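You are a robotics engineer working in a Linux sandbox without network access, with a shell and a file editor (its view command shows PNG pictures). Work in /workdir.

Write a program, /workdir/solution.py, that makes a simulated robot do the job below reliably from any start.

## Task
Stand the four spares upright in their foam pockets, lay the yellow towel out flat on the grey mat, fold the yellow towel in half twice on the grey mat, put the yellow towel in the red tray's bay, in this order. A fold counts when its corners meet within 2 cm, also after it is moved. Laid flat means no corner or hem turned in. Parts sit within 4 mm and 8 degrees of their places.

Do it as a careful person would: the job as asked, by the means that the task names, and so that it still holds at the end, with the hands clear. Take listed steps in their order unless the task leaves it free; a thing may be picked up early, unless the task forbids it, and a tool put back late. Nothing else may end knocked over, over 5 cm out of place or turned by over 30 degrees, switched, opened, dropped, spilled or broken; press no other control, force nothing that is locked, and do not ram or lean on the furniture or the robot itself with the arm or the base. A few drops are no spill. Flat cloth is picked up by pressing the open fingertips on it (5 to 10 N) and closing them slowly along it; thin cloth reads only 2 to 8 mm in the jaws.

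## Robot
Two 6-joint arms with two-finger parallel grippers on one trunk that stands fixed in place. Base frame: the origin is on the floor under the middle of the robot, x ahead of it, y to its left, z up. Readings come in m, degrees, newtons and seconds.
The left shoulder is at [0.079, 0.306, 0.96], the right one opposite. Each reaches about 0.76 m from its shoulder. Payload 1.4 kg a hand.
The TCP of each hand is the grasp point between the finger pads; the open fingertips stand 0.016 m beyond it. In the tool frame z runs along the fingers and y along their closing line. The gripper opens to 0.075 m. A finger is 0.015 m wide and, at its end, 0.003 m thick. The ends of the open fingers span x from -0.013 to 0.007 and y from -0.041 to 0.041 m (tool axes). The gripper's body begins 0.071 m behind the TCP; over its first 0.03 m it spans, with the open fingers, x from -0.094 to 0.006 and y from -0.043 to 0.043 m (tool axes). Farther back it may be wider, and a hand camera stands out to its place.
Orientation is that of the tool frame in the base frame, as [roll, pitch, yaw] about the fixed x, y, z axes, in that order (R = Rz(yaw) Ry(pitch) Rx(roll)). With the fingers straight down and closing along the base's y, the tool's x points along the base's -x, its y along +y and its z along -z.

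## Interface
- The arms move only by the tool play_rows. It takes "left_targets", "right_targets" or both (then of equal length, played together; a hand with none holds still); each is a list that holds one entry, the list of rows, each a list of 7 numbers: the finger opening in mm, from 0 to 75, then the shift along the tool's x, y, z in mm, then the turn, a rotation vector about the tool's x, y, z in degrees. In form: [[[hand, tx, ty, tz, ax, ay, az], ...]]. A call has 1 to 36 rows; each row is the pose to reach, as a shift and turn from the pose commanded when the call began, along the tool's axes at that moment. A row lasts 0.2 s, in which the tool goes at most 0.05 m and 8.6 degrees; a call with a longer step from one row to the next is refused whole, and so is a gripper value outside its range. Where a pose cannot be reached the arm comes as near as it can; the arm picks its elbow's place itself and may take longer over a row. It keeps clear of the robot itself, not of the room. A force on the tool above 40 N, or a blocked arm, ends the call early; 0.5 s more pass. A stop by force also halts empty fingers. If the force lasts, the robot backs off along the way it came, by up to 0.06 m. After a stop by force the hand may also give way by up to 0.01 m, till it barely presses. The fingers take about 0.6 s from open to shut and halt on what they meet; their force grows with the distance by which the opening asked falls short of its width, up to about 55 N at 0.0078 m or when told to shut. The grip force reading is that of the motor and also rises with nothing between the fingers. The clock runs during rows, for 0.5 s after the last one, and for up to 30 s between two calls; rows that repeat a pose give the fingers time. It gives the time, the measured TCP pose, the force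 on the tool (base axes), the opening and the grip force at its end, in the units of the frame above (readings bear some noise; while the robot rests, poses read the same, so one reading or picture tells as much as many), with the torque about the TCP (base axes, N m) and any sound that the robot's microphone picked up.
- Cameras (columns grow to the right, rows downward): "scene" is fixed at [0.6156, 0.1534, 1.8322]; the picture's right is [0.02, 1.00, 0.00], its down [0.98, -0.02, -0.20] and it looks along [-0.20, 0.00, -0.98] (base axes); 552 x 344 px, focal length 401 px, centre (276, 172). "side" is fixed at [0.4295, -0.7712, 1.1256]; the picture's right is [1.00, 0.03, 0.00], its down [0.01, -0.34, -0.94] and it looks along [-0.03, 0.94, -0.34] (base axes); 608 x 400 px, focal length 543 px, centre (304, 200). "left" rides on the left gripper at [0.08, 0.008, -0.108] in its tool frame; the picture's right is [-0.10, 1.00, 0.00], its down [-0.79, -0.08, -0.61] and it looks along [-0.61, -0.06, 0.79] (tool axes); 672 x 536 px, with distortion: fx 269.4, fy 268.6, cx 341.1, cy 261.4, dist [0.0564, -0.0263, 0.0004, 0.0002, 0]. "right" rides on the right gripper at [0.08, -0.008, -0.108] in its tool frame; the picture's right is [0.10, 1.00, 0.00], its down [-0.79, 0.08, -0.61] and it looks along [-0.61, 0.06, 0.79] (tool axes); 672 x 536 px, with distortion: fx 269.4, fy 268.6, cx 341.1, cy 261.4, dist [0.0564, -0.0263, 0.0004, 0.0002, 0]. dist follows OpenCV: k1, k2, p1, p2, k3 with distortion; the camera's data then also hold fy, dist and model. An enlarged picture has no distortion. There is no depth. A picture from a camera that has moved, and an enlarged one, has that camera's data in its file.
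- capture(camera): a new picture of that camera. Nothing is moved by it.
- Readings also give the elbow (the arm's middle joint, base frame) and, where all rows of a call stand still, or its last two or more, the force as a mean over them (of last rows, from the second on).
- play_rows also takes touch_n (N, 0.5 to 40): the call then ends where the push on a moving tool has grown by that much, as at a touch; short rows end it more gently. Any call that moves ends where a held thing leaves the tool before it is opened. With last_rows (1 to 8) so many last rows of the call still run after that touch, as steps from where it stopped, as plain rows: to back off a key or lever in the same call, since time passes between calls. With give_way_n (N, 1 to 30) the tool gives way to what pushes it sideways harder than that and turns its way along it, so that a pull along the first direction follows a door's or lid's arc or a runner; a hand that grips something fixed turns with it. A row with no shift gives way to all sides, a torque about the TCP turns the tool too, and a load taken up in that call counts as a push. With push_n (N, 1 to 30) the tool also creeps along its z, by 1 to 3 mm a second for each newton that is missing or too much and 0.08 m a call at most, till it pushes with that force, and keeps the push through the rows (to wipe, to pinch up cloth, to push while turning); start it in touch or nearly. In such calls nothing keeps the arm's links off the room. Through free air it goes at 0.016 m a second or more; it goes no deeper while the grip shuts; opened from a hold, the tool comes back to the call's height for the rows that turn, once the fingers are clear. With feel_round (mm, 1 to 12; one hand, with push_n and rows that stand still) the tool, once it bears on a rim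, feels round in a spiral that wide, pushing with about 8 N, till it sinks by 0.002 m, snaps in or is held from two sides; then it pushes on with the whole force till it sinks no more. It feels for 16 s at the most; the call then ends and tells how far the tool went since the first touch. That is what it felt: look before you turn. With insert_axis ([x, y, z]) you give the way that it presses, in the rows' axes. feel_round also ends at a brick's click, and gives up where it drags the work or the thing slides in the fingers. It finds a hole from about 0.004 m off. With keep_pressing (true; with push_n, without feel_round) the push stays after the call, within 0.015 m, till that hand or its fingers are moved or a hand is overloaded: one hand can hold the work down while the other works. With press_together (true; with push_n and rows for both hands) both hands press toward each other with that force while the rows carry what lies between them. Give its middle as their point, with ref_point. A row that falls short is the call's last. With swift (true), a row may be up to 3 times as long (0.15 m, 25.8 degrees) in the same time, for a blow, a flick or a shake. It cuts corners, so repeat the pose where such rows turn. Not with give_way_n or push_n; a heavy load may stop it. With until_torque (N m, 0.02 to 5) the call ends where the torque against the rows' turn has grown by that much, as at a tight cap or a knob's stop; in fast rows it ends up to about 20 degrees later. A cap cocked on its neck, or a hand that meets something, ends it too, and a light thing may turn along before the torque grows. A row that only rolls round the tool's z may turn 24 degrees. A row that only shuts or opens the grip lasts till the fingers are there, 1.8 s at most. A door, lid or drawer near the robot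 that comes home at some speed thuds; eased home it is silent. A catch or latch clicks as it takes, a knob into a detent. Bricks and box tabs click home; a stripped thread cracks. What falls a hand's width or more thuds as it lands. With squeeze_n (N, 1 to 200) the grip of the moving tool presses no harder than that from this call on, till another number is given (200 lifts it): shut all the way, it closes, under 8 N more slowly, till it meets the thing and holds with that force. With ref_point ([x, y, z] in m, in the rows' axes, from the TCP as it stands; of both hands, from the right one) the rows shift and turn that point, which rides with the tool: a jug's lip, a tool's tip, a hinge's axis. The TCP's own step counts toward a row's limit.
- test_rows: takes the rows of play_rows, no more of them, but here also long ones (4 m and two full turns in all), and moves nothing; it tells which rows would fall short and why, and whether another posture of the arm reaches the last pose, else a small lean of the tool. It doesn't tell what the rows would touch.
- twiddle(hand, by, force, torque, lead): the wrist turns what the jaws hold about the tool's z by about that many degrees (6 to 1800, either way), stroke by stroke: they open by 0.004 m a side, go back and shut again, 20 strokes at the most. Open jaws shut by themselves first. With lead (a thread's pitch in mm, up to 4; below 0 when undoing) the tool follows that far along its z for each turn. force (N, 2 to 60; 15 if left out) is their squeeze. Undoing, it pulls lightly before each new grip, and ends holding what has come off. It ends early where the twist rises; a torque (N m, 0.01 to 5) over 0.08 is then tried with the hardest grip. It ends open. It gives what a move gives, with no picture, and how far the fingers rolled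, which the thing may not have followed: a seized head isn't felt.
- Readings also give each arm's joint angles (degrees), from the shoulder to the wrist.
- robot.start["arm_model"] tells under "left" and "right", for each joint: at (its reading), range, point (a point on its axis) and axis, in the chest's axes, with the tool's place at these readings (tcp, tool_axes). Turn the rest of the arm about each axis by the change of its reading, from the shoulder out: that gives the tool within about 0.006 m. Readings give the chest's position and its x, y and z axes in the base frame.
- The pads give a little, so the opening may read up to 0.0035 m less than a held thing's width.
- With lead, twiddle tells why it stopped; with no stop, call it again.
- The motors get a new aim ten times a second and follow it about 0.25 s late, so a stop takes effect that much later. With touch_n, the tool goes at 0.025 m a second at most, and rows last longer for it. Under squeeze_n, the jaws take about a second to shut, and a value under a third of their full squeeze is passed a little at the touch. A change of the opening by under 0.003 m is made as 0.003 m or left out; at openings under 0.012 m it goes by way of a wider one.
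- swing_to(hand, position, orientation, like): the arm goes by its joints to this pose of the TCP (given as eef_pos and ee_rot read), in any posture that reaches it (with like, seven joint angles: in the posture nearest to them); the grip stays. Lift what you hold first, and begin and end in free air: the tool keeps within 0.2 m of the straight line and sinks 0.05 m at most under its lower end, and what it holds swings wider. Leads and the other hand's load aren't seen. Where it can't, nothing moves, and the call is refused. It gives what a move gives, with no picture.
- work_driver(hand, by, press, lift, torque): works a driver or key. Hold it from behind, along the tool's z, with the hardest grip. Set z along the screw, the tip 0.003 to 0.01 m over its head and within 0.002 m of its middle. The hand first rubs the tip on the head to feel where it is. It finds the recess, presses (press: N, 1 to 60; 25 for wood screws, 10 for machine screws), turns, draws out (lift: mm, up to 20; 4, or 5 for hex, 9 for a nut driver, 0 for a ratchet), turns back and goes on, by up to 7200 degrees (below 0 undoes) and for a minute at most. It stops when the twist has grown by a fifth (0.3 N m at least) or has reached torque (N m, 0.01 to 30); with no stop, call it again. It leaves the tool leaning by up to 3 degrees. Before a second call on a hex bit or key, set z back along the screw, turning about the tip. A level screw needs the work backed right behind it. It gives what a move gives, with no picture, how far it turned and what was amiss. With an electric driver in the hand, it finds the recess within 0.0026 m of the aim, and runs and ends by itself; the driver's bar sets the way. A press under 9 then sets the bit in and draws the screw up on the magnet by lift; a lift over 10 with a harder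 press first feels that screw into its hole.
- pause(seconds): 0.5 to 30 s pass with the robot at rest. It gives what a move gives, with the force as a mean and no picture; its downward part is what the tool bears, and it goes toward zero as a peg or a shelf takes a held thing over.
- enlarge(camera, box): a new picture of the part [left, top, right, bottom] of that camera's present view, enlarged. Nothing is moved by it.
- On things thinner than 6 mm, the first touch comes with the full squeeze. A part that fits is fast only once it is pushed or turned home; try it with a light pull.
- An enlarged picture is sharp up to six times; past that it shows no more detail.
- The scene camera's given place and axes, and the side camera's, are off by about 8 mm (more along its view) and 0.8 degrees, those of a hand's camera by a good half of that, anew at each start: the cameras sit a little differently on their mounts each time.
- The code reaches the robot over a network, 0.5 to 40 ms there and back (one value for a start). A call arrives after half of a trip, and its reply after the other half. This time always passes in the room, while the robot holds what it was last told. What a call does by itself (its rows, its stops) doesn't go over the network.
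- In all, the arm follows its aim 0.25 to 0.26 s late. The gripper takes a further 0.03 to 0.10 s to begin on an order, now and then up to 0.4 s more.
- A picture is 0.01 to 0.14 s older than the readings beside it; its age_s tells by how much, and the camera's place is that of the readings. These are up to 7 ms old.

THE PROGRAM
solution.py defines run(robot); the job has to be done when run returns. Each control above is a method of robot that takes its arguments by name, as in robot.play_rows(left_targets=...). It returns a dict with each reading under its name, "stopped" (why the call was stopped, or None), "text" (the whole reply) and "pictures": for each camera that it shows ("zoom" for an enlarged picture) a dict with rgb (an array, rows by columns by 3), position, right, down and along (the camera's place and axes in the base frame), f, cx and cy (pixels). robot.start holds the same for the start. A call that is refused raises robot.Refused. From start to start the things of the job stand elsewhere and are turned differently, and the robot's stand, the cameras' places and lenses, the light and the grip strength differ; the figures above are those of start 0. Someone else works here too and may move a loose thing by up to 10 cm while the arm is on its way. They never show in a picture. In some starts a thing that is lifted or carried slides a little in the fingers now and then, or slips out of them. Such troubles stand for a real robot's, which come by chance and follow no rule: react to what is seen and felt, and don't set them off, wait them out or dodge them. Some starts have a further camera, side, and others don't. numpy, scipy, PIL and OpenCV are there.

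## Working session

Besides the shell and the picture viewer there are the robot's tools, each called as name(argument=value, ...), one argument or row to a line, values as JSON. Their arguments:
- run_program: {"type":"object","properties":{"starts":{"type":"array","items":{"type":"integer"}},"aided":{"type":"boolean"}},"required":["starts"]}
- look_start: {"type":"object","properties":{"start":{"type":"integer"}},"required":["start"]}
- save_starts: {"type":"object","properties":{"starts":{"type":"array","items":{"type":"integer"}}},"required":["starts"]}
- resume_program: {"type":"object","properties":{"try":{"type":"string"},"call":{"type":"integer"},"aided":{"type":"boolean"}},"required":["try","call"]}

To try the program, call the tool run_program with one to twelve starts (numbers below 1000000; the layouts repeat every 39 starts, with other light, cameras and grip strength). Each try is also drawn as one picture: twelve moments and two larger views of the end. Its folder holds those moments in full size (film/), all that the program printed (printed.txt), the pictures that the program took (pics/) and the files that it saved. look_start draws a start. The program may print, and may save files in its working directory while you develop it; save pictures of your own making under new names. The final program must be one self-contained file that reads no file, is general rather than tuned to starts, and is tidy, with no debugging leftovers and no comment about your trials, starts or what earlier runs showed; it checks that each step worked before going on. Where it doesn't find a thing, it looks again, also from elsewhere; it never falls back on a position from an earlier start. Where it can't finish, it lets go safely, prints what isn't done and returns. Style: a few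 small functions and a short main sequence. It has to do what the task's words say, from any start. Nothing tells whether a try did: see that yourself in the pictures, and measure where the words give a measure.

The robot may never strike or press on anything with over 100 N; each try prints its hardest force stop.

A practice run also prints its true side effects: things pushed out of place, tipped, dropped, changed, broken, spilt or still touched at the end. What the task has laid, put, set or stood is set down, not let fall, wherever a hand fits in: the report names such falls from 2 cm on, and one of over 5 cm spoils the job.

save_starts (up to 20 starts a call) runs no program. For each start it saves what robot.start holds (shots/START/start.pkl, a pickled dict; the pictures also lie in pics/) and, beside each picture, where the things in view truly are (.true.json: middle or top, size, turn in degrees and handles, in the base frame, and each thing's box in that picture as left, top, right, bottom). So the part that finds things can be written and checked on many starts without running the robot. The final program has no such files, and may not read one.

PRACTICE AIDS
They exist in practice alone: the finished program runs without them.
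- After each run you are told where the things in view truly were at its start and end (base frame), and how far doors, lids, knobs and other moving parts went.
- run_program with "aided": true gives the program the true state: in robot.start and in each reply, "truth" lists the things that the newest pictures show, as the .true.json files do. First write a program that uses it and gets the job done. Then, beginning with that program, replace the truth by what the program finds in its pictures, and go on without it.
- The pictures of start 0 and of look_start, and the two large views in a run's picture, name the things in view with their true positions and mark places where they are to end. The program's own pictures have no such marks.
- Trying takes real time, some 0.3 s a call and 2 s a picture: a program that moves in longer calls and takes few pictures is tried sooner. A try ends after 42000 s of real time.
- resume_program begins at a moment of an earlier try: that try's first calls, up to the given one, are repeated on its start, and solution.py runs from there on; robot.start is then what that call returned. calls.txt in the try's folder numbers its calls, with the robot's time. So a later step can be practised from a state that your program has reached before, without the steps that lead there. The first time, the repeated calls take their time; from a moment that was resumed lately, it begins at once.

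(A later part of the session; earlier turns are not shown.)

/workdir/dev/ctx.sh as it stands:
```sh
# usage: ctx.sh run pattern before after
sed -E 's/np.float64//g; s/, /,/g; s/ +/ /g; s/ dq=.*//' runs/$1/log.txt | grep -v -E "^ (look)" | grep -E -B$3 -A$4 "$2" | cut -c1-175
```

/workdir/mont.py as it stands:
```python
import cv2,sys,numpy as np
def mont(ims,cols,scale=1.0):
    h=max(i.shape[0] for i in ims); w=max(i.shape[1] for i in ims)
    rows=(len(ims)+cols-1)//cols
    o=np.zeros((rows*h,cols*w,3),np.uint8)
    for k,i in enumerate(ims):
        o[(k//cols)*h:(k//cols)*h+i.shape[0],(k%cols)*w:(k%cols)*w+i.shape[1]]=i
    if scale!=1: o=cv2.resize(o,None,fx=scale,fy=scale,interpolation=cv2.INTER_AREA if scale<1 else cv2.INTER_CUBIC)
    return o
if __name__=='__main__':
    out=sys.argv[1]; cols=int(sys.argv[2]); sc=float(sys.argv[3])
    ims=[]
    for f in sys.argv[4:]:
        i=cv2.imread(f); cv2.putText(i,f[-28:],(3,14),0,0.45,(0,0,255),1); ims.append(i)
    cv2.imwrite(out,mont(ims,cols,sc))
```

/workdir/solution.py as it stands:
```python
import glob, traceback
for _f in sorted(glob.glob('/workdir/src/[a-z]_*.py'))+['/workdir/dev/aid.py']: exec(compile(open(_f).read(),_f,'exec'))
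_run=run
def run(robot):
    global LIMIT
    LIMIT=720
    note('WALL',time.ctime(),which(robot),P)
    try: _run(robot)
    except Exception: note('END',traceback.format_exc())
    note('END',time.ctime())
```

```bash
cd /workdir; grep -l "test_rows" runs/*/calls.txt | head; grep -rh "other arm" runs/*/log.txt | cut -c1-150 | sort | uniq -c | sort -rn | head -20; grep -c "other arm" runs/*/log.txt | grep -v ":0"; grep -h -m3 "test_rows" runs/*/calls.txt | head -5; ls runs/027_start49 | grep -v pkl; sed -n 1,12p runs/027_start49/calls.txt
```

```text
runs/003_start0/calls.txt
     11 SHORT left ['row 1 (row 1: the arm would meet the other arm; short by 0.007 m and 0.0 degrees)']
      3 SHORT right ['row 1 (row 1: the arm would meet the other arm; short by 0.025 m and 3.0 degrees)']
      3 SHORT right ['row 1 (row 1: the arm would meet the other arm; short by 0.018 m and 3.0 degrees)']
      2 SHORT left ['row 1 (row 1: the arm would meet the other arm; short by 0.043 m and 5.0 degrees)']
      2 SHORT left ['row 1 (row 1: the arm would meet the other arm; short by 0.029 m and 5.0 degrees)']
      2 SHORT left ['row 1 (row 1: the arm would meet the other arm; short by 0.023 m and 7.0 degrees)']
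      2 SHORT left ['row 1 (row 1: the arm would meet the other arm; short by 0.018 m and 2.0 degrees)']
      2 SHORT left ['row 1 (row 1: the arm would meet the other arm; short by 0.017 m and 6.0 degrees)']
      2 SHORT left ['row 1 (row 1: the arm would meet the other arm; short by 0.015 m and 6.0 degrees)']
      2 SHORT left ['row 1 (row 1: the arm would meet the other arm; short by 0.012 m and 5.0 degrees)']
      2 SHORT left ['row 1 (row 1: the arm would meet the other arm; short by 0.011 m and 5.0 degrees)']
      2 SHORT left ['row 1 (row 1: the arm would meet the other arm; short by 0.009 m and 3.0 degrees)']
      1 SHORT right ['row 4 (row 4: the arm would meet the other arm; short by 0.026 m and 1.0 degrees)']
      1 SHORT right ['row 4 (row 4: the arm would meet the other arm; short by 0.006 m and 0.0 degrees)']
      1 SHORT right ['row 18 (row 18: the arm would meet the other arm; short by 0.046 m and 8.0 degrees)']
      1 SHORT right ['row 16 (row 16: the arm would meet the other arm; short by 0.025 m and 2.0 degrees)']
      1 SHORT right ['row 1 (row 1: the arm would meet the other arm; short by 0.039 m and 5.0 degrees)']
      1 SHORT right ['row 1 (row 1: the arm would meet the other arm; short by 0.038 m and 5.0 degrees)']
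      1 SHORT right ['row 1 (row 1: the arm would meet the other arm; short by 0.029 m and 7.0 degrees)']
      1 SHORT right ['row 1 (row 1: the arm would meet the other arm; short by 0.026 m and 3.0 degrees)']
runs/011_start16/log.txt:5
runs/011_start17/log.txt:6
runs/011_start6/log.txt:5
runs/012_start17/log.txt:20
runs/013_start14/log.txt:34
runs/018_start0/log.txt:3
runs/024_start5/log.txt:3
runs/026_start48/log.txt:1
runs/027_start49/log.txt:4
10 1.9 s test_rows
calls.txt
film
film.png
log.txt
pics
printed.txt
solution.py
1 4.0 s play_rows
2 4.0 s capture
3 11.1 s play_rows
4 11.1 s capture
5 11.2 s capture
6 13.7 s play_rows
7 13.7 s capture
8 13.8 s capture
9 15.7 s play_rows
10 15.8 s capture
11 15.8 s capture
12 20.2 s play_rows
```

```bash
cd /workdir; grep -n -i -B3 -A12 "test_rows" runs/003_start0/solution.py | head -50; grep -i -A12 "test" runs/003_start0/printed.txt | head -40; sh dev/ctx.sh 026_start48 "other arm" 6 3;  sh dev/ctx.sh 024_start5 "other arm" 4 1 | head -40
```

```text
37-    r = robot.enlarge(camera='left', box=[200, 180, 480, 400])
38-    z = r['pictures']['zoom']
39-    print({k: (v if k != 'rgb' else v.shape) for k, v in z.items()})
40:    r = robot.test_rows(left_targets=[[[75, -700, 0, 100, 0, 0, 0]]])
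41-    print(r)
42-    r = robot.pause(seconds=1)
43-    print(r['text'])
 t=48.0 left p=[0.3499 0.037 1.2096] e=[ 2.5 0.3 -1.2] r=[0.3 0.1 0.1] tilt=46 F=[-0.5 1.4 -1.7] w=0.0035 g=5.9
 t=52.6 left p=[0.5817 0.3072 0.8898] e=[ 1.7 -4.3 3.8] r=[-0.3 -0.6 0. ] tilt=12 F=[-7.1 0.2 -1.8] w=0.0035 g=5.6
 view 20 zoom
TOWEL 20 52.6 box [144. 144.] at [54. -8.] yaw -10.7 area 0.150 TRUE [[-1,-60,3],[72,-79,21],[183,154,166],[105,110,3]] open 0.31 d01,12,23,30,02,13=[75,258,90,200,282,192]
trail 0.46 0.289 1.4
pinch right [-26,-43,0] [0.9602 0.2793 0. ] 0.0 False 0.03 pitch 0 lean 4
SHORT 57.6 None ['row 22 (row 22: the arm would meet the other arm; short by 0.007 m and 2.0 degrees)']
TROUBLE an arm cannot go there
 t=62.8 right p=[ 0.286 -0.3606 0.9835] e=[13.4 -3.7 3.5] r=[-1.3 1.3 1.8] tilt=2 F=[-3. 1.5 -2.6] w=0.041 g=0.1
 view 21 zoom
 view 30 zoom
TOWEL 30 154.6 box [328. 163.] at [72. 58.] yaw 39.0 area 0.391 TRUE [[137,140,155],[108,50,3],[-41,-46,3],[21,-29,3]] open 0.36 d01,12,23,30,02,13=[95,177,64,205,257,117]
trail 0.46 0.254 0.9
pinch right [-102,18,0] [ 0.9847 -0.1743 0. ] 0.42 False 0.03 pitch 24 lean 4
SHORT right ['row 18 (row 18: the arm would meet the other arm; short by 0.046 m and 8.0 degrees)']
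 t=159.0 right p=[0.3443 0.1506 0.9199] e=[ -7.2 -46.4 120.1] r=[ 1.5 -0.4 -8.1] tilt=26 F=[-2.7 -6.7 -2.4] w=0.0413 g=0.0
--
 t=167.9 right p=[0.3604 0.1968 0.7429] e=[ 8.9 -0.3 4.7] r=[ 0.1 -2. -0.2] tilt=25 F=[-0.6 -0.1 12.6] w=0.0053 g=12.0
 grip 168.7 [(0.0053,11.8)] None
 t=170.4 right p=[0.3724 0.1941 0.7761] e=[ 0.2 -0.6 3.1] r=[-0.1 -0.1 0.4] tilt=24 F=[-5.1 -7.2 -0.3] w=0.0046 g=6.6
 held [(0.0046,6.6)]
SHORT right ['row 4 (row 4: the arm would meet the other arm; short by 0.026 m and 1.0 degrees)']
 t=171.9 left p=[0.5813 0.329 0.8835] e=[ 301.3 4.9 -146.5] r=[ 9.3 -2.9 -57.7] tilt=12 F=[8. 0.5 1. ] w=0.0024 g=56.7
 t=171.9 right p=[0.379 0.1944 0.8352] e=[ 99. 123.7 -194.8] r=[11.8 2.2 -9.6] tilt=26 F=[-1.1 -1.2 -1.9] w=0.0046 g=7.6
SHORT left ['row 1 (row 1: the arm would meet the other arm; short by 0.041 m and 7.0 degrees)']
 t=172.7 left p=[0.582 0.3264 0.8845] e=[ 302. -8.7 -145.4] r=[ 9.3 -2.9 -58.3] tilt=12 F=[ 1.6 0.4 -0.3] w=0.0024 g=57.0
```

```bash
cd /workdir; for r in 027_start40 027_start44 027_start53 026_start2 026_start9 026_start84 026_start48 026_start17 026_start80; do echo $r; awk '/STEP turn_bundle/{f=1} f&&/^(GLANCE|TOWEL)/' runs/$r/log.txt | sed -E 's/np.float64//g; s/, /,/g; s/ \{.*//; s/box.*TRUE//; s/open.*//' | head -9; done; cat dev/show.py; ls runs/027_start40/*.pkl | tail -12
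```

```text
027_start40
GLANCE pressed 546.3 [[-61,212,9],[-60,205,14],[-63,210,2],[-68,217,3]]
TOWEL 128 558.0  [[-204,-9,14],[-196,-7,19],[-201,-12,3],[-208,-18,10]] 
GLANCE closed 572.6 [[-186,-14,36],[-177,-15,45],[-186,-19,10],[-180,-20,16]]
GLANCE placed 587.2 [[-60,-266,36],[-56,-267,45],[-46,-276,6],[-41,-275,10]]
TOWEL 134 595.9  [[-60,-258,37],[-58,-260,44],[-49,-266,7],[-46,-269,12]] 
027_start44
GLANCE pressed 473.8 [[12,210,13],[7,199,14],[4,205,2],[3,207,7]]
TOWEL 111 485.1  [[-165,-16,15],[-154,-18,21],[-160,-23,3],[-162,-24,9]] 
GLANCE closed 499.4 [[-136,-20,35],[-134,-23,37],[-131,-24,16],[-133,-25,25]]
GLANCE placed 513.9 [[-54,-264,36],[-53,-267,39],[-42,-268,19],[-48,-269,28]]
TOWEL 117 522.2  [[-53,-258,16],[-48,-260,23],[-47,-269,7],[-51,-269,12]] 
027_start53
GLANCE pressed 616.2 [[54,207,7],[46,200,11],[49,207,2],[46,215,4]]
TOWEL 176 627.3  [[-109,-21,16],[-101,-28,22],[-109,-26,3],[-116,-29,10]] 
GLANCE closed 640.6 [[-84,-27,36],[-82,-34,37],[-89,-34,11],[-84,-36,30]]
GLANCE placed 655.0 [[-54,-266,39],[-53,-273,41],[-51,-273,14],[-52,-275,33]]
TOWEL 180 664.0  [[-67,-263,20],[-63,-269,26],[-57,-263,7],[-70,-270,13]] 
026_start2
GLANCE pressed 203.3 [[-42,204,6],[-51,197,10],[-36,194,2],[-45,205,2]]
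GLANCE slid 207.9 [[-203,-27,5],[-196,-37,9],[-194,-23,2],[-206,-31,3]]
TOWEL 50 214.3  [[-203,-25,12],[-197,-35,20],[-195,-21,3],[-206,-29,9]] 
GLANCE closed 228.7 [[-173,-25,34],[-171,-30,37],[-173,-26,7],[-165,-31,10]]
GLANCE hanging 237.2 [[92,-301,255],[93,-307,259],[91,-300,234],[101,-306,232]]
GLANCE placed 243.4 [[-57,-273,35],[-59,-279,40],[-52,-276,9],[-44,-280,16]]
GLANCE 
GLANCE left 247.6 [[-61,-263,16],[-63,-271,27],[-52,-258,7],[-64,-266,7]]
TOWEL 62 252.2  [[-61,-263,16],[-63,-271,27],[-52,-258,7],[-64,-266,7]] 
026_start9
GLANCE pressed 357.0 [[52,214,8],[47,209,11],[53,212,2],[45,218,4]]
GLANCE slid 362.2 [[-116,-20,7],[-109,-24,11],[-114,-19,2],[-120,-27,3]]
TOWEL 66 369.2  [[-116,-18,15],[-112,-23,21],[-114,-18,3],[-120,-25,10]] 
GLANCE closed 383.3 [[-97,-31,39],[-93,-36,44],[-94,-30,8],[-90,-29,24]]
GLANCE hanging 391.2 [[96,-305,263],[99,-310,267],[100,-296,238],[102,-303,247]]
GLANCE placed 397.5 [[-57,-278,38],[-56,-283,44],[-46,-271,21],[-45,-276,25]]
GLANCE 
GLANCE left 401.5 [[-72,-264,19],[-68,-268,25],[-65,-260,7],[-69,-270,14]]
TOWEL 78 406.1  [[-72,-264,19],[-68,-268,25],[-65,-260,7],[-69,-270,14]] 
026_start84
GLANCE pressed 381.5 [[15,204,8],[6,196,11],[22,200,2],[17,206,4]]
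GLANCE slid 386.2 [[-147,-18,8],[-139,-27,10],[-143,-11,2],[-148,-16,4]]
TOWEL 66 392.3  [[-148,-16,15],[-139,-23,22],[-143,-10,3],[-149,-15,9]] 
GLANCE closed 407.3 [[-121,-13,26],[-119,-23,33],[-121,-11,3],[-123,-13,17]]
GLANCE hanging 415.4 [[107,-295,250],[108,-305,256],[110,-289,228],[105,-294,237]]
GLANCE placed 421.5 [[-47,-264,28],[-48,-275,35],[-37,-262,7],[-45,-264,16]]
GLANCE 
GLANCE left 425.7 [[-48,-261,17],[-42,-268,25],[-34,-259,7],[-44,-261,11]]
TOWEL 78 430.3  [[-48,-261,17],[-42,-268,25],[-34,-259,7],[-44,-261,11]] 
026_start48
GLANCE pressed 383.7 [[39,221,8],[43,214,12],[58,210,2],[54,217,4]]
GLANCE slid 388.9 [[-120,-32,6],[-112,-29,11],[-109,-13,2],[-117,-18,4]]
TOWEL 67 395.9  [[-120,-31,15],[-112,-28,21],[-110,-12,3],[-117,-17,9]] 
GLANCE closed 410.7 [[-86,-28,29],[-89,-39,45],[-96,-23,16],[-83,-18,18]]
GLANCE hanging 418.7 [[105,-297,239],[103,-308,255],[95,-293,226],[107,-287,228]]
GLANCE placed 425.0 [[-42,-279,27],[-50,-290,42],[-46,-273,12],[-37,-270,18]]
GLANCE 
GLANCE left 429.1 [[-60,-279,12],[-59,-278,26],[-46,-258,7],[-57,-266,8]]
TOWEL 79 433.8  [[-60,-279,12],[-59,-278,26],[-46,-258,7],[-57,-266,8]] 
026_start17
GLANCE pressed 273.3 [[-59,209,3],[-64,215,4],[-74,211,8],[-82,194,11]]
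GLANCE slid 278.3 [[-191,1,5],[-198,-4,13],[-208,-42,18],[-182,-29,25]]
TOWEL 58 285.1  [[-190,1,5],[-198,-4,13],[-203,-20,23],[-188,-19,30]] 
GLANCE closed 298.9 [[-162,-2,18],[-161,-8,24],[-168,-12,41],[-165,-18,42]]
GLANCE hanging 307.3 [[98,-293,236],[99,-300,242],[92,-305,259],[95,-309,260]]
GLANCE placed 313.9 [[-44,-258,15],[-40,-263,24],[-52,-268,39],[-50,-272,42]]
GLANCE 
GLANCE left 318.3 [[-48,-249,7],[-61,-254,13],[-75,-272,16],[-63,-270,23]]
TOWEL 70 322.9  [[-48,-249,7],[-61,-254,13],[-75,-272,16],[-63,-270,23]] 
026_start80
GLANCE pressed 283.2 [[-46,206,12],[-77,206,19],[-48,191,2],[-46,201,7]]
GLANCE slid 287.8 [[-202,-16,11],[-202,-48,19],[-187,-18,2],[-197,-16,6]]
TOWEL 58 293.8  [[-199,-10,15],[-201,-41,26],[-185,-14,3],[-194,-11,10]] 
GLANCE closed 306.7 [[-166,-15,24],[-172,-45,45],[-162,-21,12],[-159,-19,17]]
GLANCE hanging 315.1 [[103,-296,256],[97,-331,277],[107,-302,237],[109,-299,250]]
GLANCE placed 321.7 [[-40,-255,28],[-55,-288,48],[-45,-269,8],[-35,-259,22]]
GLANCE 
GLANCE left 325.9 [[-70,-259,12],[-69,-285,31],[-46,-262,7],[-65,-266,7]]
TOWEL 70 330.5  [[-70,-259,12],[-69,-285,31],[-46,-262,7],[-65,-266,7]] 
import sys,pickle,glob,cv2,numpy as np
sys.path[:0]=['/workdir']
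from mont import mont
def show(d,ids,cols=4,size=400,out='v/a.png',gain=True):
    ims=[]
    for f in sorted(glob.glob(d+'/v*.pkl')):
        n=int(f.split('/v')[-1][:3]); tag=f.split('_')[-1][:-4]
        if n in ids or tag in ids:
            k=pickle.load(open(f,'rb')); im=k['picture']['rgb'][...,::-1].copy()
            if gain: im=np.clip(im*min(3,230/np.percentile(im,99)),0,255).astype(np.uint8)
            im=cv2.resize(im,None,fx=size/im.shape[1],fy=size/im.shape[1],interpolation=cv2.INTER_AREA)
            cv2.putText(im,f"{d.split('start')[-1]}:{n} {tag} t={k['t']}",(3,14),0,0.45,(0,0,255),1); ims.append(im)
    return ims
if __name__=='__main__':
    cols=int(sys.argv[1]); size=int(sys.argv[2]); ims=[]
    for spec in sys.argv[3:]:
        d,ids=spec.split(':'); ids=[int(i) if i.isdigit() else i for i in ids.split(',')]
        ims+=show('runs/'+d,ids,size=size)
    cv2.imwrite('v/a.png',mont(ims,cols))
runs/027_start40/v127_zoom.pkl
runs/027_start40/v128_zoom.pkl
runs/027_start40/v129_zoom.pkl
runs/027_start40/v130_zoom.pkl
runs/027_start40/v131_right.pkl
runs/027_start40/v132_zoom.pkl
runs/027_start40/v133_zoom.pkl
runs/027_start40/v134_zoom.pkl
runs/027_start40/v135_zoom.pkl
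runs/027_start40/v136_zoom.pkl
runs/027_start40/v137_zoom.pkl
runs/027_start40/v138_zoom.pkl
```

```bash
cd /workdir; ls runs/027_start40/film | tail -4; python dev/show.py 4 420 027_start40:131,134,135,136 027_start44:114,117,118,119; python - <<'EOF'
import cv2,glob
f=sorted(glob.glob('/workdir/runs/027_start40/film/*'))
print(f)
EOF
```

```text
08_328s.png
09_409s.png
10_507s.png
11_597s.png
['/workdir/runs/027_start40/film/00_0s.png', '/workdir/runs/027_start40/film/01_29s.png', '/workdir/runs/027_start40/film/02_58s.png', '/workdir/runs/027_start40/film/03_81s.png', '/workdir/runs/027_start40/film/04_116s.png', '/workdir/runs/027_start40/film/05_152s.png', '/workdir/runs/027_start40/film/06_205s.png', '/workdir/runs/027_start40/film/07_265s.png', '/workdir/runs/027_start40/film/08_328s.png', '/workdir/runs/027_start40/film/09_409s.png', '/workdir/runs/027_start40/film/10_507s.png', '/workdir/runs/027_start40/film/11_597s.png']
```

View /workdir/v/a.png

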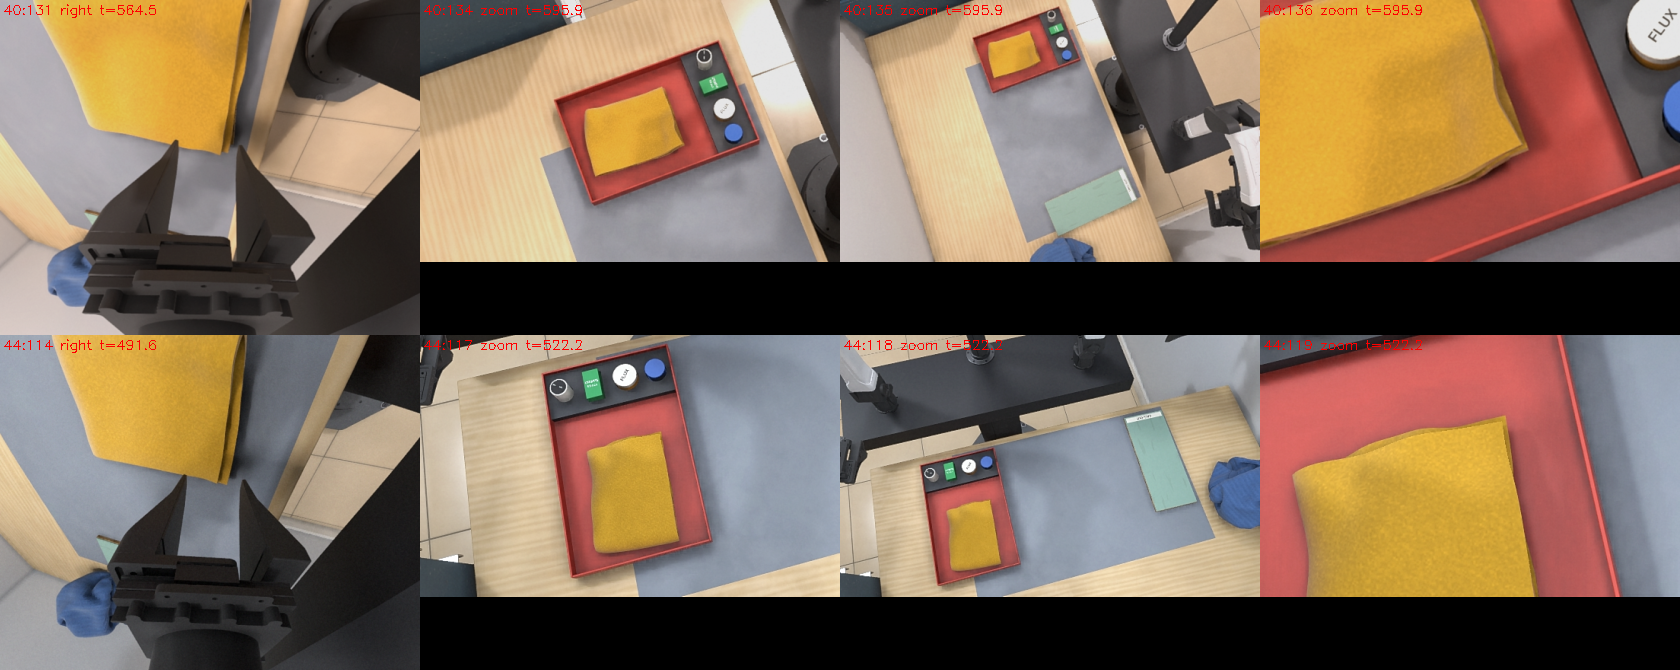

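```bash
cd /workdir; grep -h MISFIT runs/027_*/log.txt | sed -E 's/, /,/g' | cut -c1-170; grep -E "MISFIT|SPREAD|folded" runs/027_start58/log.txt | head; cat dev/corner.py | head -30; python dev/corner.py 4 45 027_start58:135,136 027_start39:112,113
```

```text
MISFIT 112 2 true 7 seen 2 with covered 11 [[-67,198,14],[-69,198,6],[-67,197,6],[-67,197,6],[-76,191,3]]
MISFIT 113 2 true 29 seen 31 with covered 44 [[-64,-165,14],[-92,-177,6],[-72,-167,6],[-70,-165,6],[-107,-173,3]]
MISFIT 121 2 true 9 seen 11 with covered 11 [[-68,214,14],[-69,214,6],[-69,214,6],[-62,205,6],[-71,204,3]]
MISFIT 122 2 true 5 seen 6 with covered 6 [[-79,-159,14],[-75,-163,6],[-75,-163,6],[-74,-162,6],[-76,-159,3]]
MISFIT 127 4 true 13 seen 7 with covered 10 [[-63,205,26],[-62,212,6],[-62,212,6],[-61,210,6],[-70,212,3]]
MISFIT 130 4 true 16 seen 10 with covered 10 [[-196,-8,26],[-204,-10,6],[-206,-11,6],[-206,-11,6]]
MISFIT 136 4 true 18 seen 4 with covered 4 [[-59,-267,30],[-61,-269,10],[-62,-270,10],[-62,-270,10]]
MISFIT 105 2 true 4 seen 2 with covered 9 [[-51,209,14],[-52,210,6],[-52,210,6],[-51,209,6],[-55,202,3]]
MISFIT 106 2 true 5 seen 4 with covered 5 [[-54,-161,14],[-55,-165,6],[-55,-165,6],[-55,-165,6],[-57,-165,3]]
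MISFIT 111 4 true 16 seen 18 with covered 18 [[-53,197,26],[-55,213,6],[-40,206,6],[-39,204,6],[-54,209,3]]
MISFIT 113 2 true 7 seen 3 with covered 16 [[-60,234,14],[-61,236,6],[-61,236,6],[-61,236,6],[-66,221,3]]
MISFIT 114 2 true 7 seen 7 with covered 8 [[-64,-142,14],[-71,-144,6],[-65,-141,6],[-65,-141,6],[-63,-145,3]]
MISFIT 119 4 true 19 seen 20 with covered 20 [[-62,220,26],[-51,237,6],[-49,236,6],[-49,236,6],[-61,234,3]]
MISFIT 104 2 true 5 seen 5 with covered 13 [[1,206,14],[0,210,6],[0,210,6],[1,209,6],[-4,198,3]]
MISFIT 105 2 true 2 seen 4 with covered 6 [[-9,-166,14],[-12,-168,6],[-10,-167,6],[-10,-167,6],[-7,-169,3]]
MISFIT 110 4 true 13 seen 17 with covered 17 [[6,198,26],[7,214,6],[7,214,6],[8,212,6],[-1,209,3]]
MISFIT 113 4 true 11 seen 16 with covered 16 [[-155,-20,26],[-168,-14,6],[-168,-14,6],[-170,-15,6]]
MISFIT 119 4 true 13 seen 8 with covered 8 [[-48,-260,30],[-56,-260,10],[-56,-260,10],[-56,-260,10]]
MISFIT 117 2 true 8 seen 2 with covered 11 [[43,223,14],[43,225,6],[43,225,6],[44,224,6],[42,215,3]]
MISFIT 118 2 true 9 seen 11 with covered 13 [[67,-149,14],[60,-157,6],[68,-151,6],[68,-151,6],[55,-151,3]]
MISFIT 123 4 true 35 seen 33 with covered 33 [[38,211,26],[52,240,6],[52,240,6],[52,240,6],[41,223,3]]
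MISFIT 115 2 true 9 seen 14 with covered 14 [[-72,212,14],[-75,216,6],[-73,215,6],[-67,205,6],[-72,205,3]]
MISFIT 116 2 true 4 seen 6 with covered 7 [[-76,-159,14],[-79,-164,6],[-77,-163,6],[-75,-160,6],[-82,-162,3]]
MISFIT 121 4 true 21 seen 23 with covered 23 [[-80,205,26],[-65,222,6],[-63,221,6],[-63,221,6],[-75,215,3]]
MISFIT 169 2 true 9 seen 2 with covered 13 [[46,207,14],[46,210,6],[46,210,6],[46,210,6],[40,198,3]]
MISFIT 170 2 true 1 seen 1 with covered 5 [[37,-165,14],[37,-166,6],[37,-166,6],[37,-166,6],[40,-162,3]]
MISFIT 175 4 true 16 seen 17 with covered 17 [[46,199,26],[45,216,6],[51,210,6],[52,209,6],[45,208,3]]
MISFIT 178 4 true 15 seen 14 with covered 14 [[-102,-28,26],[-111,-21,6],[-111,-21,6],[-116,-29,6]]
MISFIT 182 4 true 15 seen 8 with covered 8 [[-61,-269,30],[-67,-265,10],[-67,-265,10],[-68,-266,10]]
MISFIT 135 2 true 9 seen 3 with covered 11 [[34,190,14],[36,193,6],[36,193,6],[36,192,6],[28,184,3]]
MISFIT 136 2 true 4 seen 34 with covered 34 [[8,-177,14],[-2,-181,6],[3,-179,6],[18,-153,6],[-1,-177,3]]
folded? [ 1.5 -4.8] 0.943
MISFIT 135 2 true 9 seen 3 with covered 11 [[34, 190, 14], [36, 193, 6], [36, 193, 6], [36, 192, 6], [28, 184, 3]]
MISFIT 136 2 true 4 seen 34 with covered 34 [[8, -177, 14], [-2, -181, 6], [3, -179, 6], [18, -153, 6], [-1, -177, 3]]
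SPREAD fold_away 136 [4, 9] {}
import sys,pickle,glob,cv2,numpy as np
sys.path[:0]=['/workdir']
from mont import mont
for _f in sorted(glob.glob('/workdir/src/[a-z]_*.py')): exec(compile(open(_f).read(),_f,'exec'))
# usage: bundle.py cols half(mm) run:ids  -> top-down rectified crop around towel with true corners
cols=int(sys.argv[1]); half=int(sys.argv[2])/1000; ims=[]; N=380
for spec in sys.argv[3:]:
    d,ids=spec.split(':')
    for n in ids.split(','):
        k=pickle.load(open(glob.glob(f'runs/{d}/v{int(n):03d}_*.pkl')[0],'rb')); v=View(k['picture'],k['pose'])
        t=k['truth']['yellow towel']; mat=Rect(*k['bench']['mat']); M=np.array(k['truth']['grey mat']['top'])
        tb=lambda P: mat.centre+(np.array(P)-M)@mat.axes.T
        c=tb(t['own_corners']).mean(0); g=np.linspace(half,-half,N); G=np.stack(np.meshgrid(g,g,indexing='ij'),-1); G=np.dstack([G[...,0]+c[0],G[...,1]+c[1],np.full((N,N),0.748)])
        px=v.project(G).astype(np.float32); im=cv2.remap(v.rgb,px[...,0],px[...,1],cv2.INTER_CUBIC)[...,::-1]; im=np.clip(im*min(3,240/np.percentile(im,99)),0,255).astype(np.uint8).copy()
        for i,p in enumerate(tb(t['own_corners'])):
            q=v.on_level(v.project(p[None]),0.748)[0]; u=(c[1]+half-q[1])/2/half*N; w=(c[0]+half-q[0])/2/half*N
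            cv2.circle(im,(int(u),int(w)),2,[(255,0,0),(0,160,0),(0,0,255),(255,0,255)][i],-1)
        cv2.putText(im,f"{d.split('start')[-1]}:{n} t={k['t']}",(3,14),0,0.45,(0,0,255),1); ims.append(im)
cv2.imwrite('v/a.png',mont(ims,cols))
```

View /workdir/v/a.png

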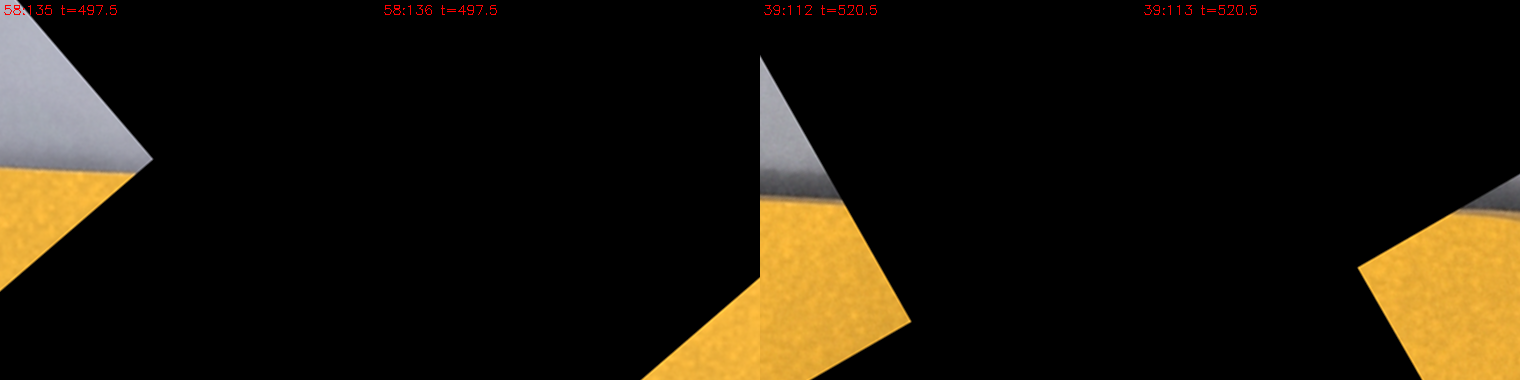

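```bash
cd /workdir; python dev/show.py 3 520 027_start58:133,136 027_start39:113
```

```text
(no output)
```

View /workdir/v/a.png

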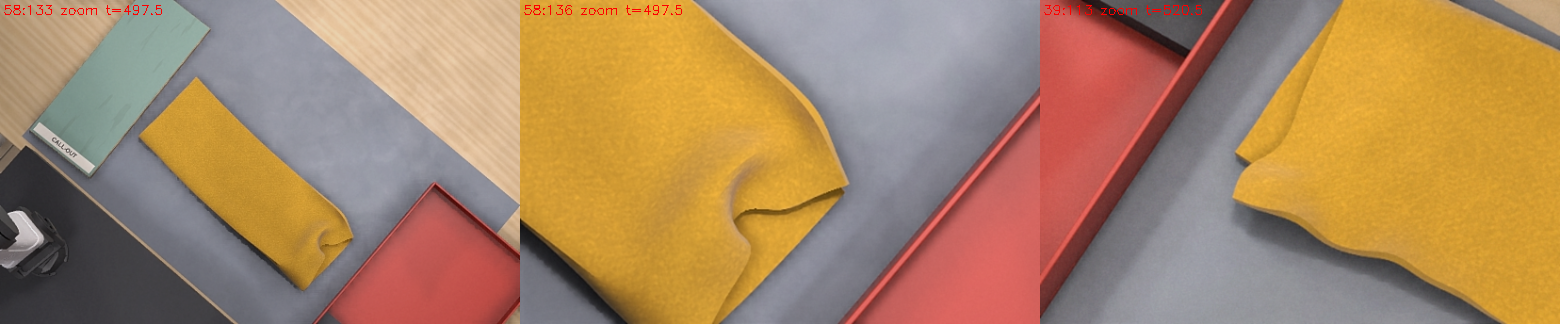

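```bash
cd /workdir; grep -n -B2 -A2 swing runs/027_start49/calls.txt | head -30; grep -B2 -A2 swing runs/026_start48/calls.txt; for f in $(grep -l "^SHORT" runs/02[5-7]*/log.txt); do echo $f; grep -A8 "^SHORT" $f | grep -E "^SHORT|  t=" | sed -E 's/np.float64//g; s/, /,/g; s/ +/ /g; s/ F=.*//' | cut -c1-150 | head -8; done
```

```text
304-304 476.5 s enlarge
305-305 481.4 s play_rows
306:306 482.2 s swing_to
307-307 486.9 s play_rows
308-308 490.8 s play_rows
--
310-310 495.4 s enlarge
311-311 500.5 s play_rows
312:312 501.2 s swing_to
313-313 504.9 s play_rows
314-314 504.9 s enlarge
315-315 509.9 s play_rows
316:316 510.7 s swing_to
317-317 511.6 s play_rows
318-318 515.3 s play_rows
runs/026_start48/log.txt
SHORT 57.6 None ['row 22 (row 22: the arm would meet the other arm; short by 0.007 m and 2.0 degrees)']
 t=62.8 right p=[ 0.286 -0.3606 0.9835] e=[13.4 -3.7 3.5] r=[-1.3 1.3 1.8] tilt=2
 t=69.0 right p=[0.3737 0.1132 0.7939] e=[-2.7 -0. -2.6] r=[0.2 0.8 1.5] tilt=4
runs/027_start48/log.txt
SHORT 248.3 None ["row 6 (row 6: the arm would meet the robot's body; short by 0.003 m and 8.0 degrees)"]
 t=249.9 right p=[ 0.2303 -0.2606 0.778 ] e=[ 1.1 -2.4 -2.2] r=[-0.6 -0.4 -1.3] tilt=6
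 t=252.4 right p=[ 0.2314 -0.2602 0.8289] e=[ 1.6 -0.1 0.1] r=[-0.3 -1. -1.5] tilt=5
 t=254.6 right p=[ 0.2686 -0.3573 0.9792] e=[-4. -0.5 -0.8] r=[-0.2 -0.5 -1.5] tilt=1
runs/027_start49/log.txt
SHORT 471.7 None ['row 20 (row 20: the arm would meet the other arm; short by 0.004 m and 1.0 degrees)']
 t=476.4 right p=[ 0.287 -0.3587 0.9907] e=[14.4 -2.1 10.7] r=[-2.1 -0.9 1.9] tilt=2
SHORT 482.2 None ['row 21 (row 21: the arm would meet the other arm; short by 0.004 m and 1.0 degrees)']
 t=486.9 right p=[ 0.2726 -0.3565 0.9832] e=[-0. 0.1 3.2] r=[-0.3 -0.7 0.1] tilt=1
 t=490.8 left p=[0.3608 0.0176 1.2067] e=[-0.3 -0.1 -4.1] r=[ 0.7 0.4 -0.7] tilt=50
 t=495.4 left p=[0.5892 0.2903 0.8906] e=[-4.3 -2.1 4.6] r=[-0.7 0.5 0.4] tilt=22
SHORT 501.2 None ['row 22 (row 22: the arm would meet the other arm; short by 0.022 m and 4.0 degrees)']
 t=504.9 right p=[ 0.2737 -0.3567 0.9791] e=[ 1.1 -0.1 -0.9] r=[-0.1 0.1 0.1] tilt=0
runs/027_start61/log.txt
SHORT 176.0 None ["row 14 (row 14: the arm would meet the robot's body; short by 0.011 m and 3.0 degrees)"]
SHORT 177.5 None ["row 1 (row 1: the arm would meet the robot's body; short by 0.024 m and 7.0 degrees)"]
SHORT 179.0 None ["row 1 (row 1: the arm would meet the robot's body; short by 0.023 m and 6.0 degrees)"]
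SHORT 180.5 None ["row 1 (row 1: the arm would meet the robot's body; short by 0.022 m and 6.0 degrees)"]
SHORT 182.1 None ["row 1 (row 1: the arm would meet the robot's body; short by 0.025 m and 6.0 degrees)"]
SHORT 183.6 None ["row 1 (row 1: the arm would meet the robot's body; short by 0.024 m and 6.0 degrees)"]
SHORT 185.1 None ["row 1 (row 1: the arm would meet the robot's body; short by 0.025 m and 6.0 degrees)"]
SHORT 186.7 None ["row 1 (row 1: the arm would meet the robot's body; short by 0.022 m and 6.0 degrees)"]
```

```bash
cd /workdir; sed -n 298,306p runs/027_start49/calls.txt; grep -n " 5[0-9]\.[0-9] s\| 6[0-3]\.[0-9] s" runs/026_start48/calls.txt; sh dev/ctx.sh 027_start61 "^SHORT 176" 12 1; grep -c . runs/027_start61/calls.txt; grep -A6 -B3 " 176.0 s" runs/027_start61/calls.txt
```

```text
298 461.7 s play_rows
299 462.5 s play_rows
300 467.1 s play_rows
301 467.1 s enlarge
302 471.7 s play_rows
303 476.4 s play_rows
304 476.5 s enlarge
305 481.4 s play_rows
306 482.2 s swing_to
33:33 52.6 s play_rows
34:34 52.6 s enlarge
35:35 57.6 s play_rows
36:36 62.8 s play_rows
37:37 62.8 s enlarge
 view 67 left
 view 68 near
 hold 1.54 [ 0.7 -0.2 -2.7] [ 0.3 -0.6 -0.4] 0.035
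SPARE hold solder reel t=165.6 at [0.329 0.07 0.834] tilt 1.4 seat [-15.6 197.8 75.6] False | true tilt 2 foot 0.817 err [ 2.9 -3.6 -0.4]
 t=168.7 left p=[0.3436 0.0652 0.7509] e=[ 4.2 -3. 0.1] r=[-0.1 -0.6 -0.3] tilt=56 F=[-1.6 1.1 4.9] w=0.035 g=31.2
 grip 169.7 [(0.049,0.0)] None
 t=171.2 left p=[0.346 0.0629 0.8004] e=[ 3.2 -3.1 1.6] r=[-0.3 -0.8 -0.2] tilt=57 F=[-0.2 -0.2 -2.2] w=0.049 g=0.1
 view 69 left
 view 70 near
 find solder reel [0.3423 0.0653 0.7501] [(1,1.62),(2,1.81),(1,1.17),(90,0.19),(83,-0.08)]
SPARE released solder reel t=171.2 at [0.344 0.067 0.751] tilt 1.6 seat [ -0.1 194.6 -7.5] False | true tilt 0 foot 0.735 err [ 3.4 -4.9 -1.5]
plan solder reel right pocket price 0.10 tries 1 pick tilt 2 place tilt 0 open 0.020 [ 0.3441 -0.128 0.758 ]
SHORT 176.0 None ["row 14 (row 14: the arm would meet the robot's body; short by 0.011 m and 3.0 degrees)"]
TROUBLE 176.0 an arm cannot go there
162
124 171.3 s capture
125 171.3 s enlarge
126 175.2 s play_rows
127 176.0 s swing_to
128 176.7 s play_rows
129 177.5 s swing_to
130 178.3 s play_rows
131 179.0 s swing_to
132 179.8 s play_rows
133 180.5 s swing_to
```

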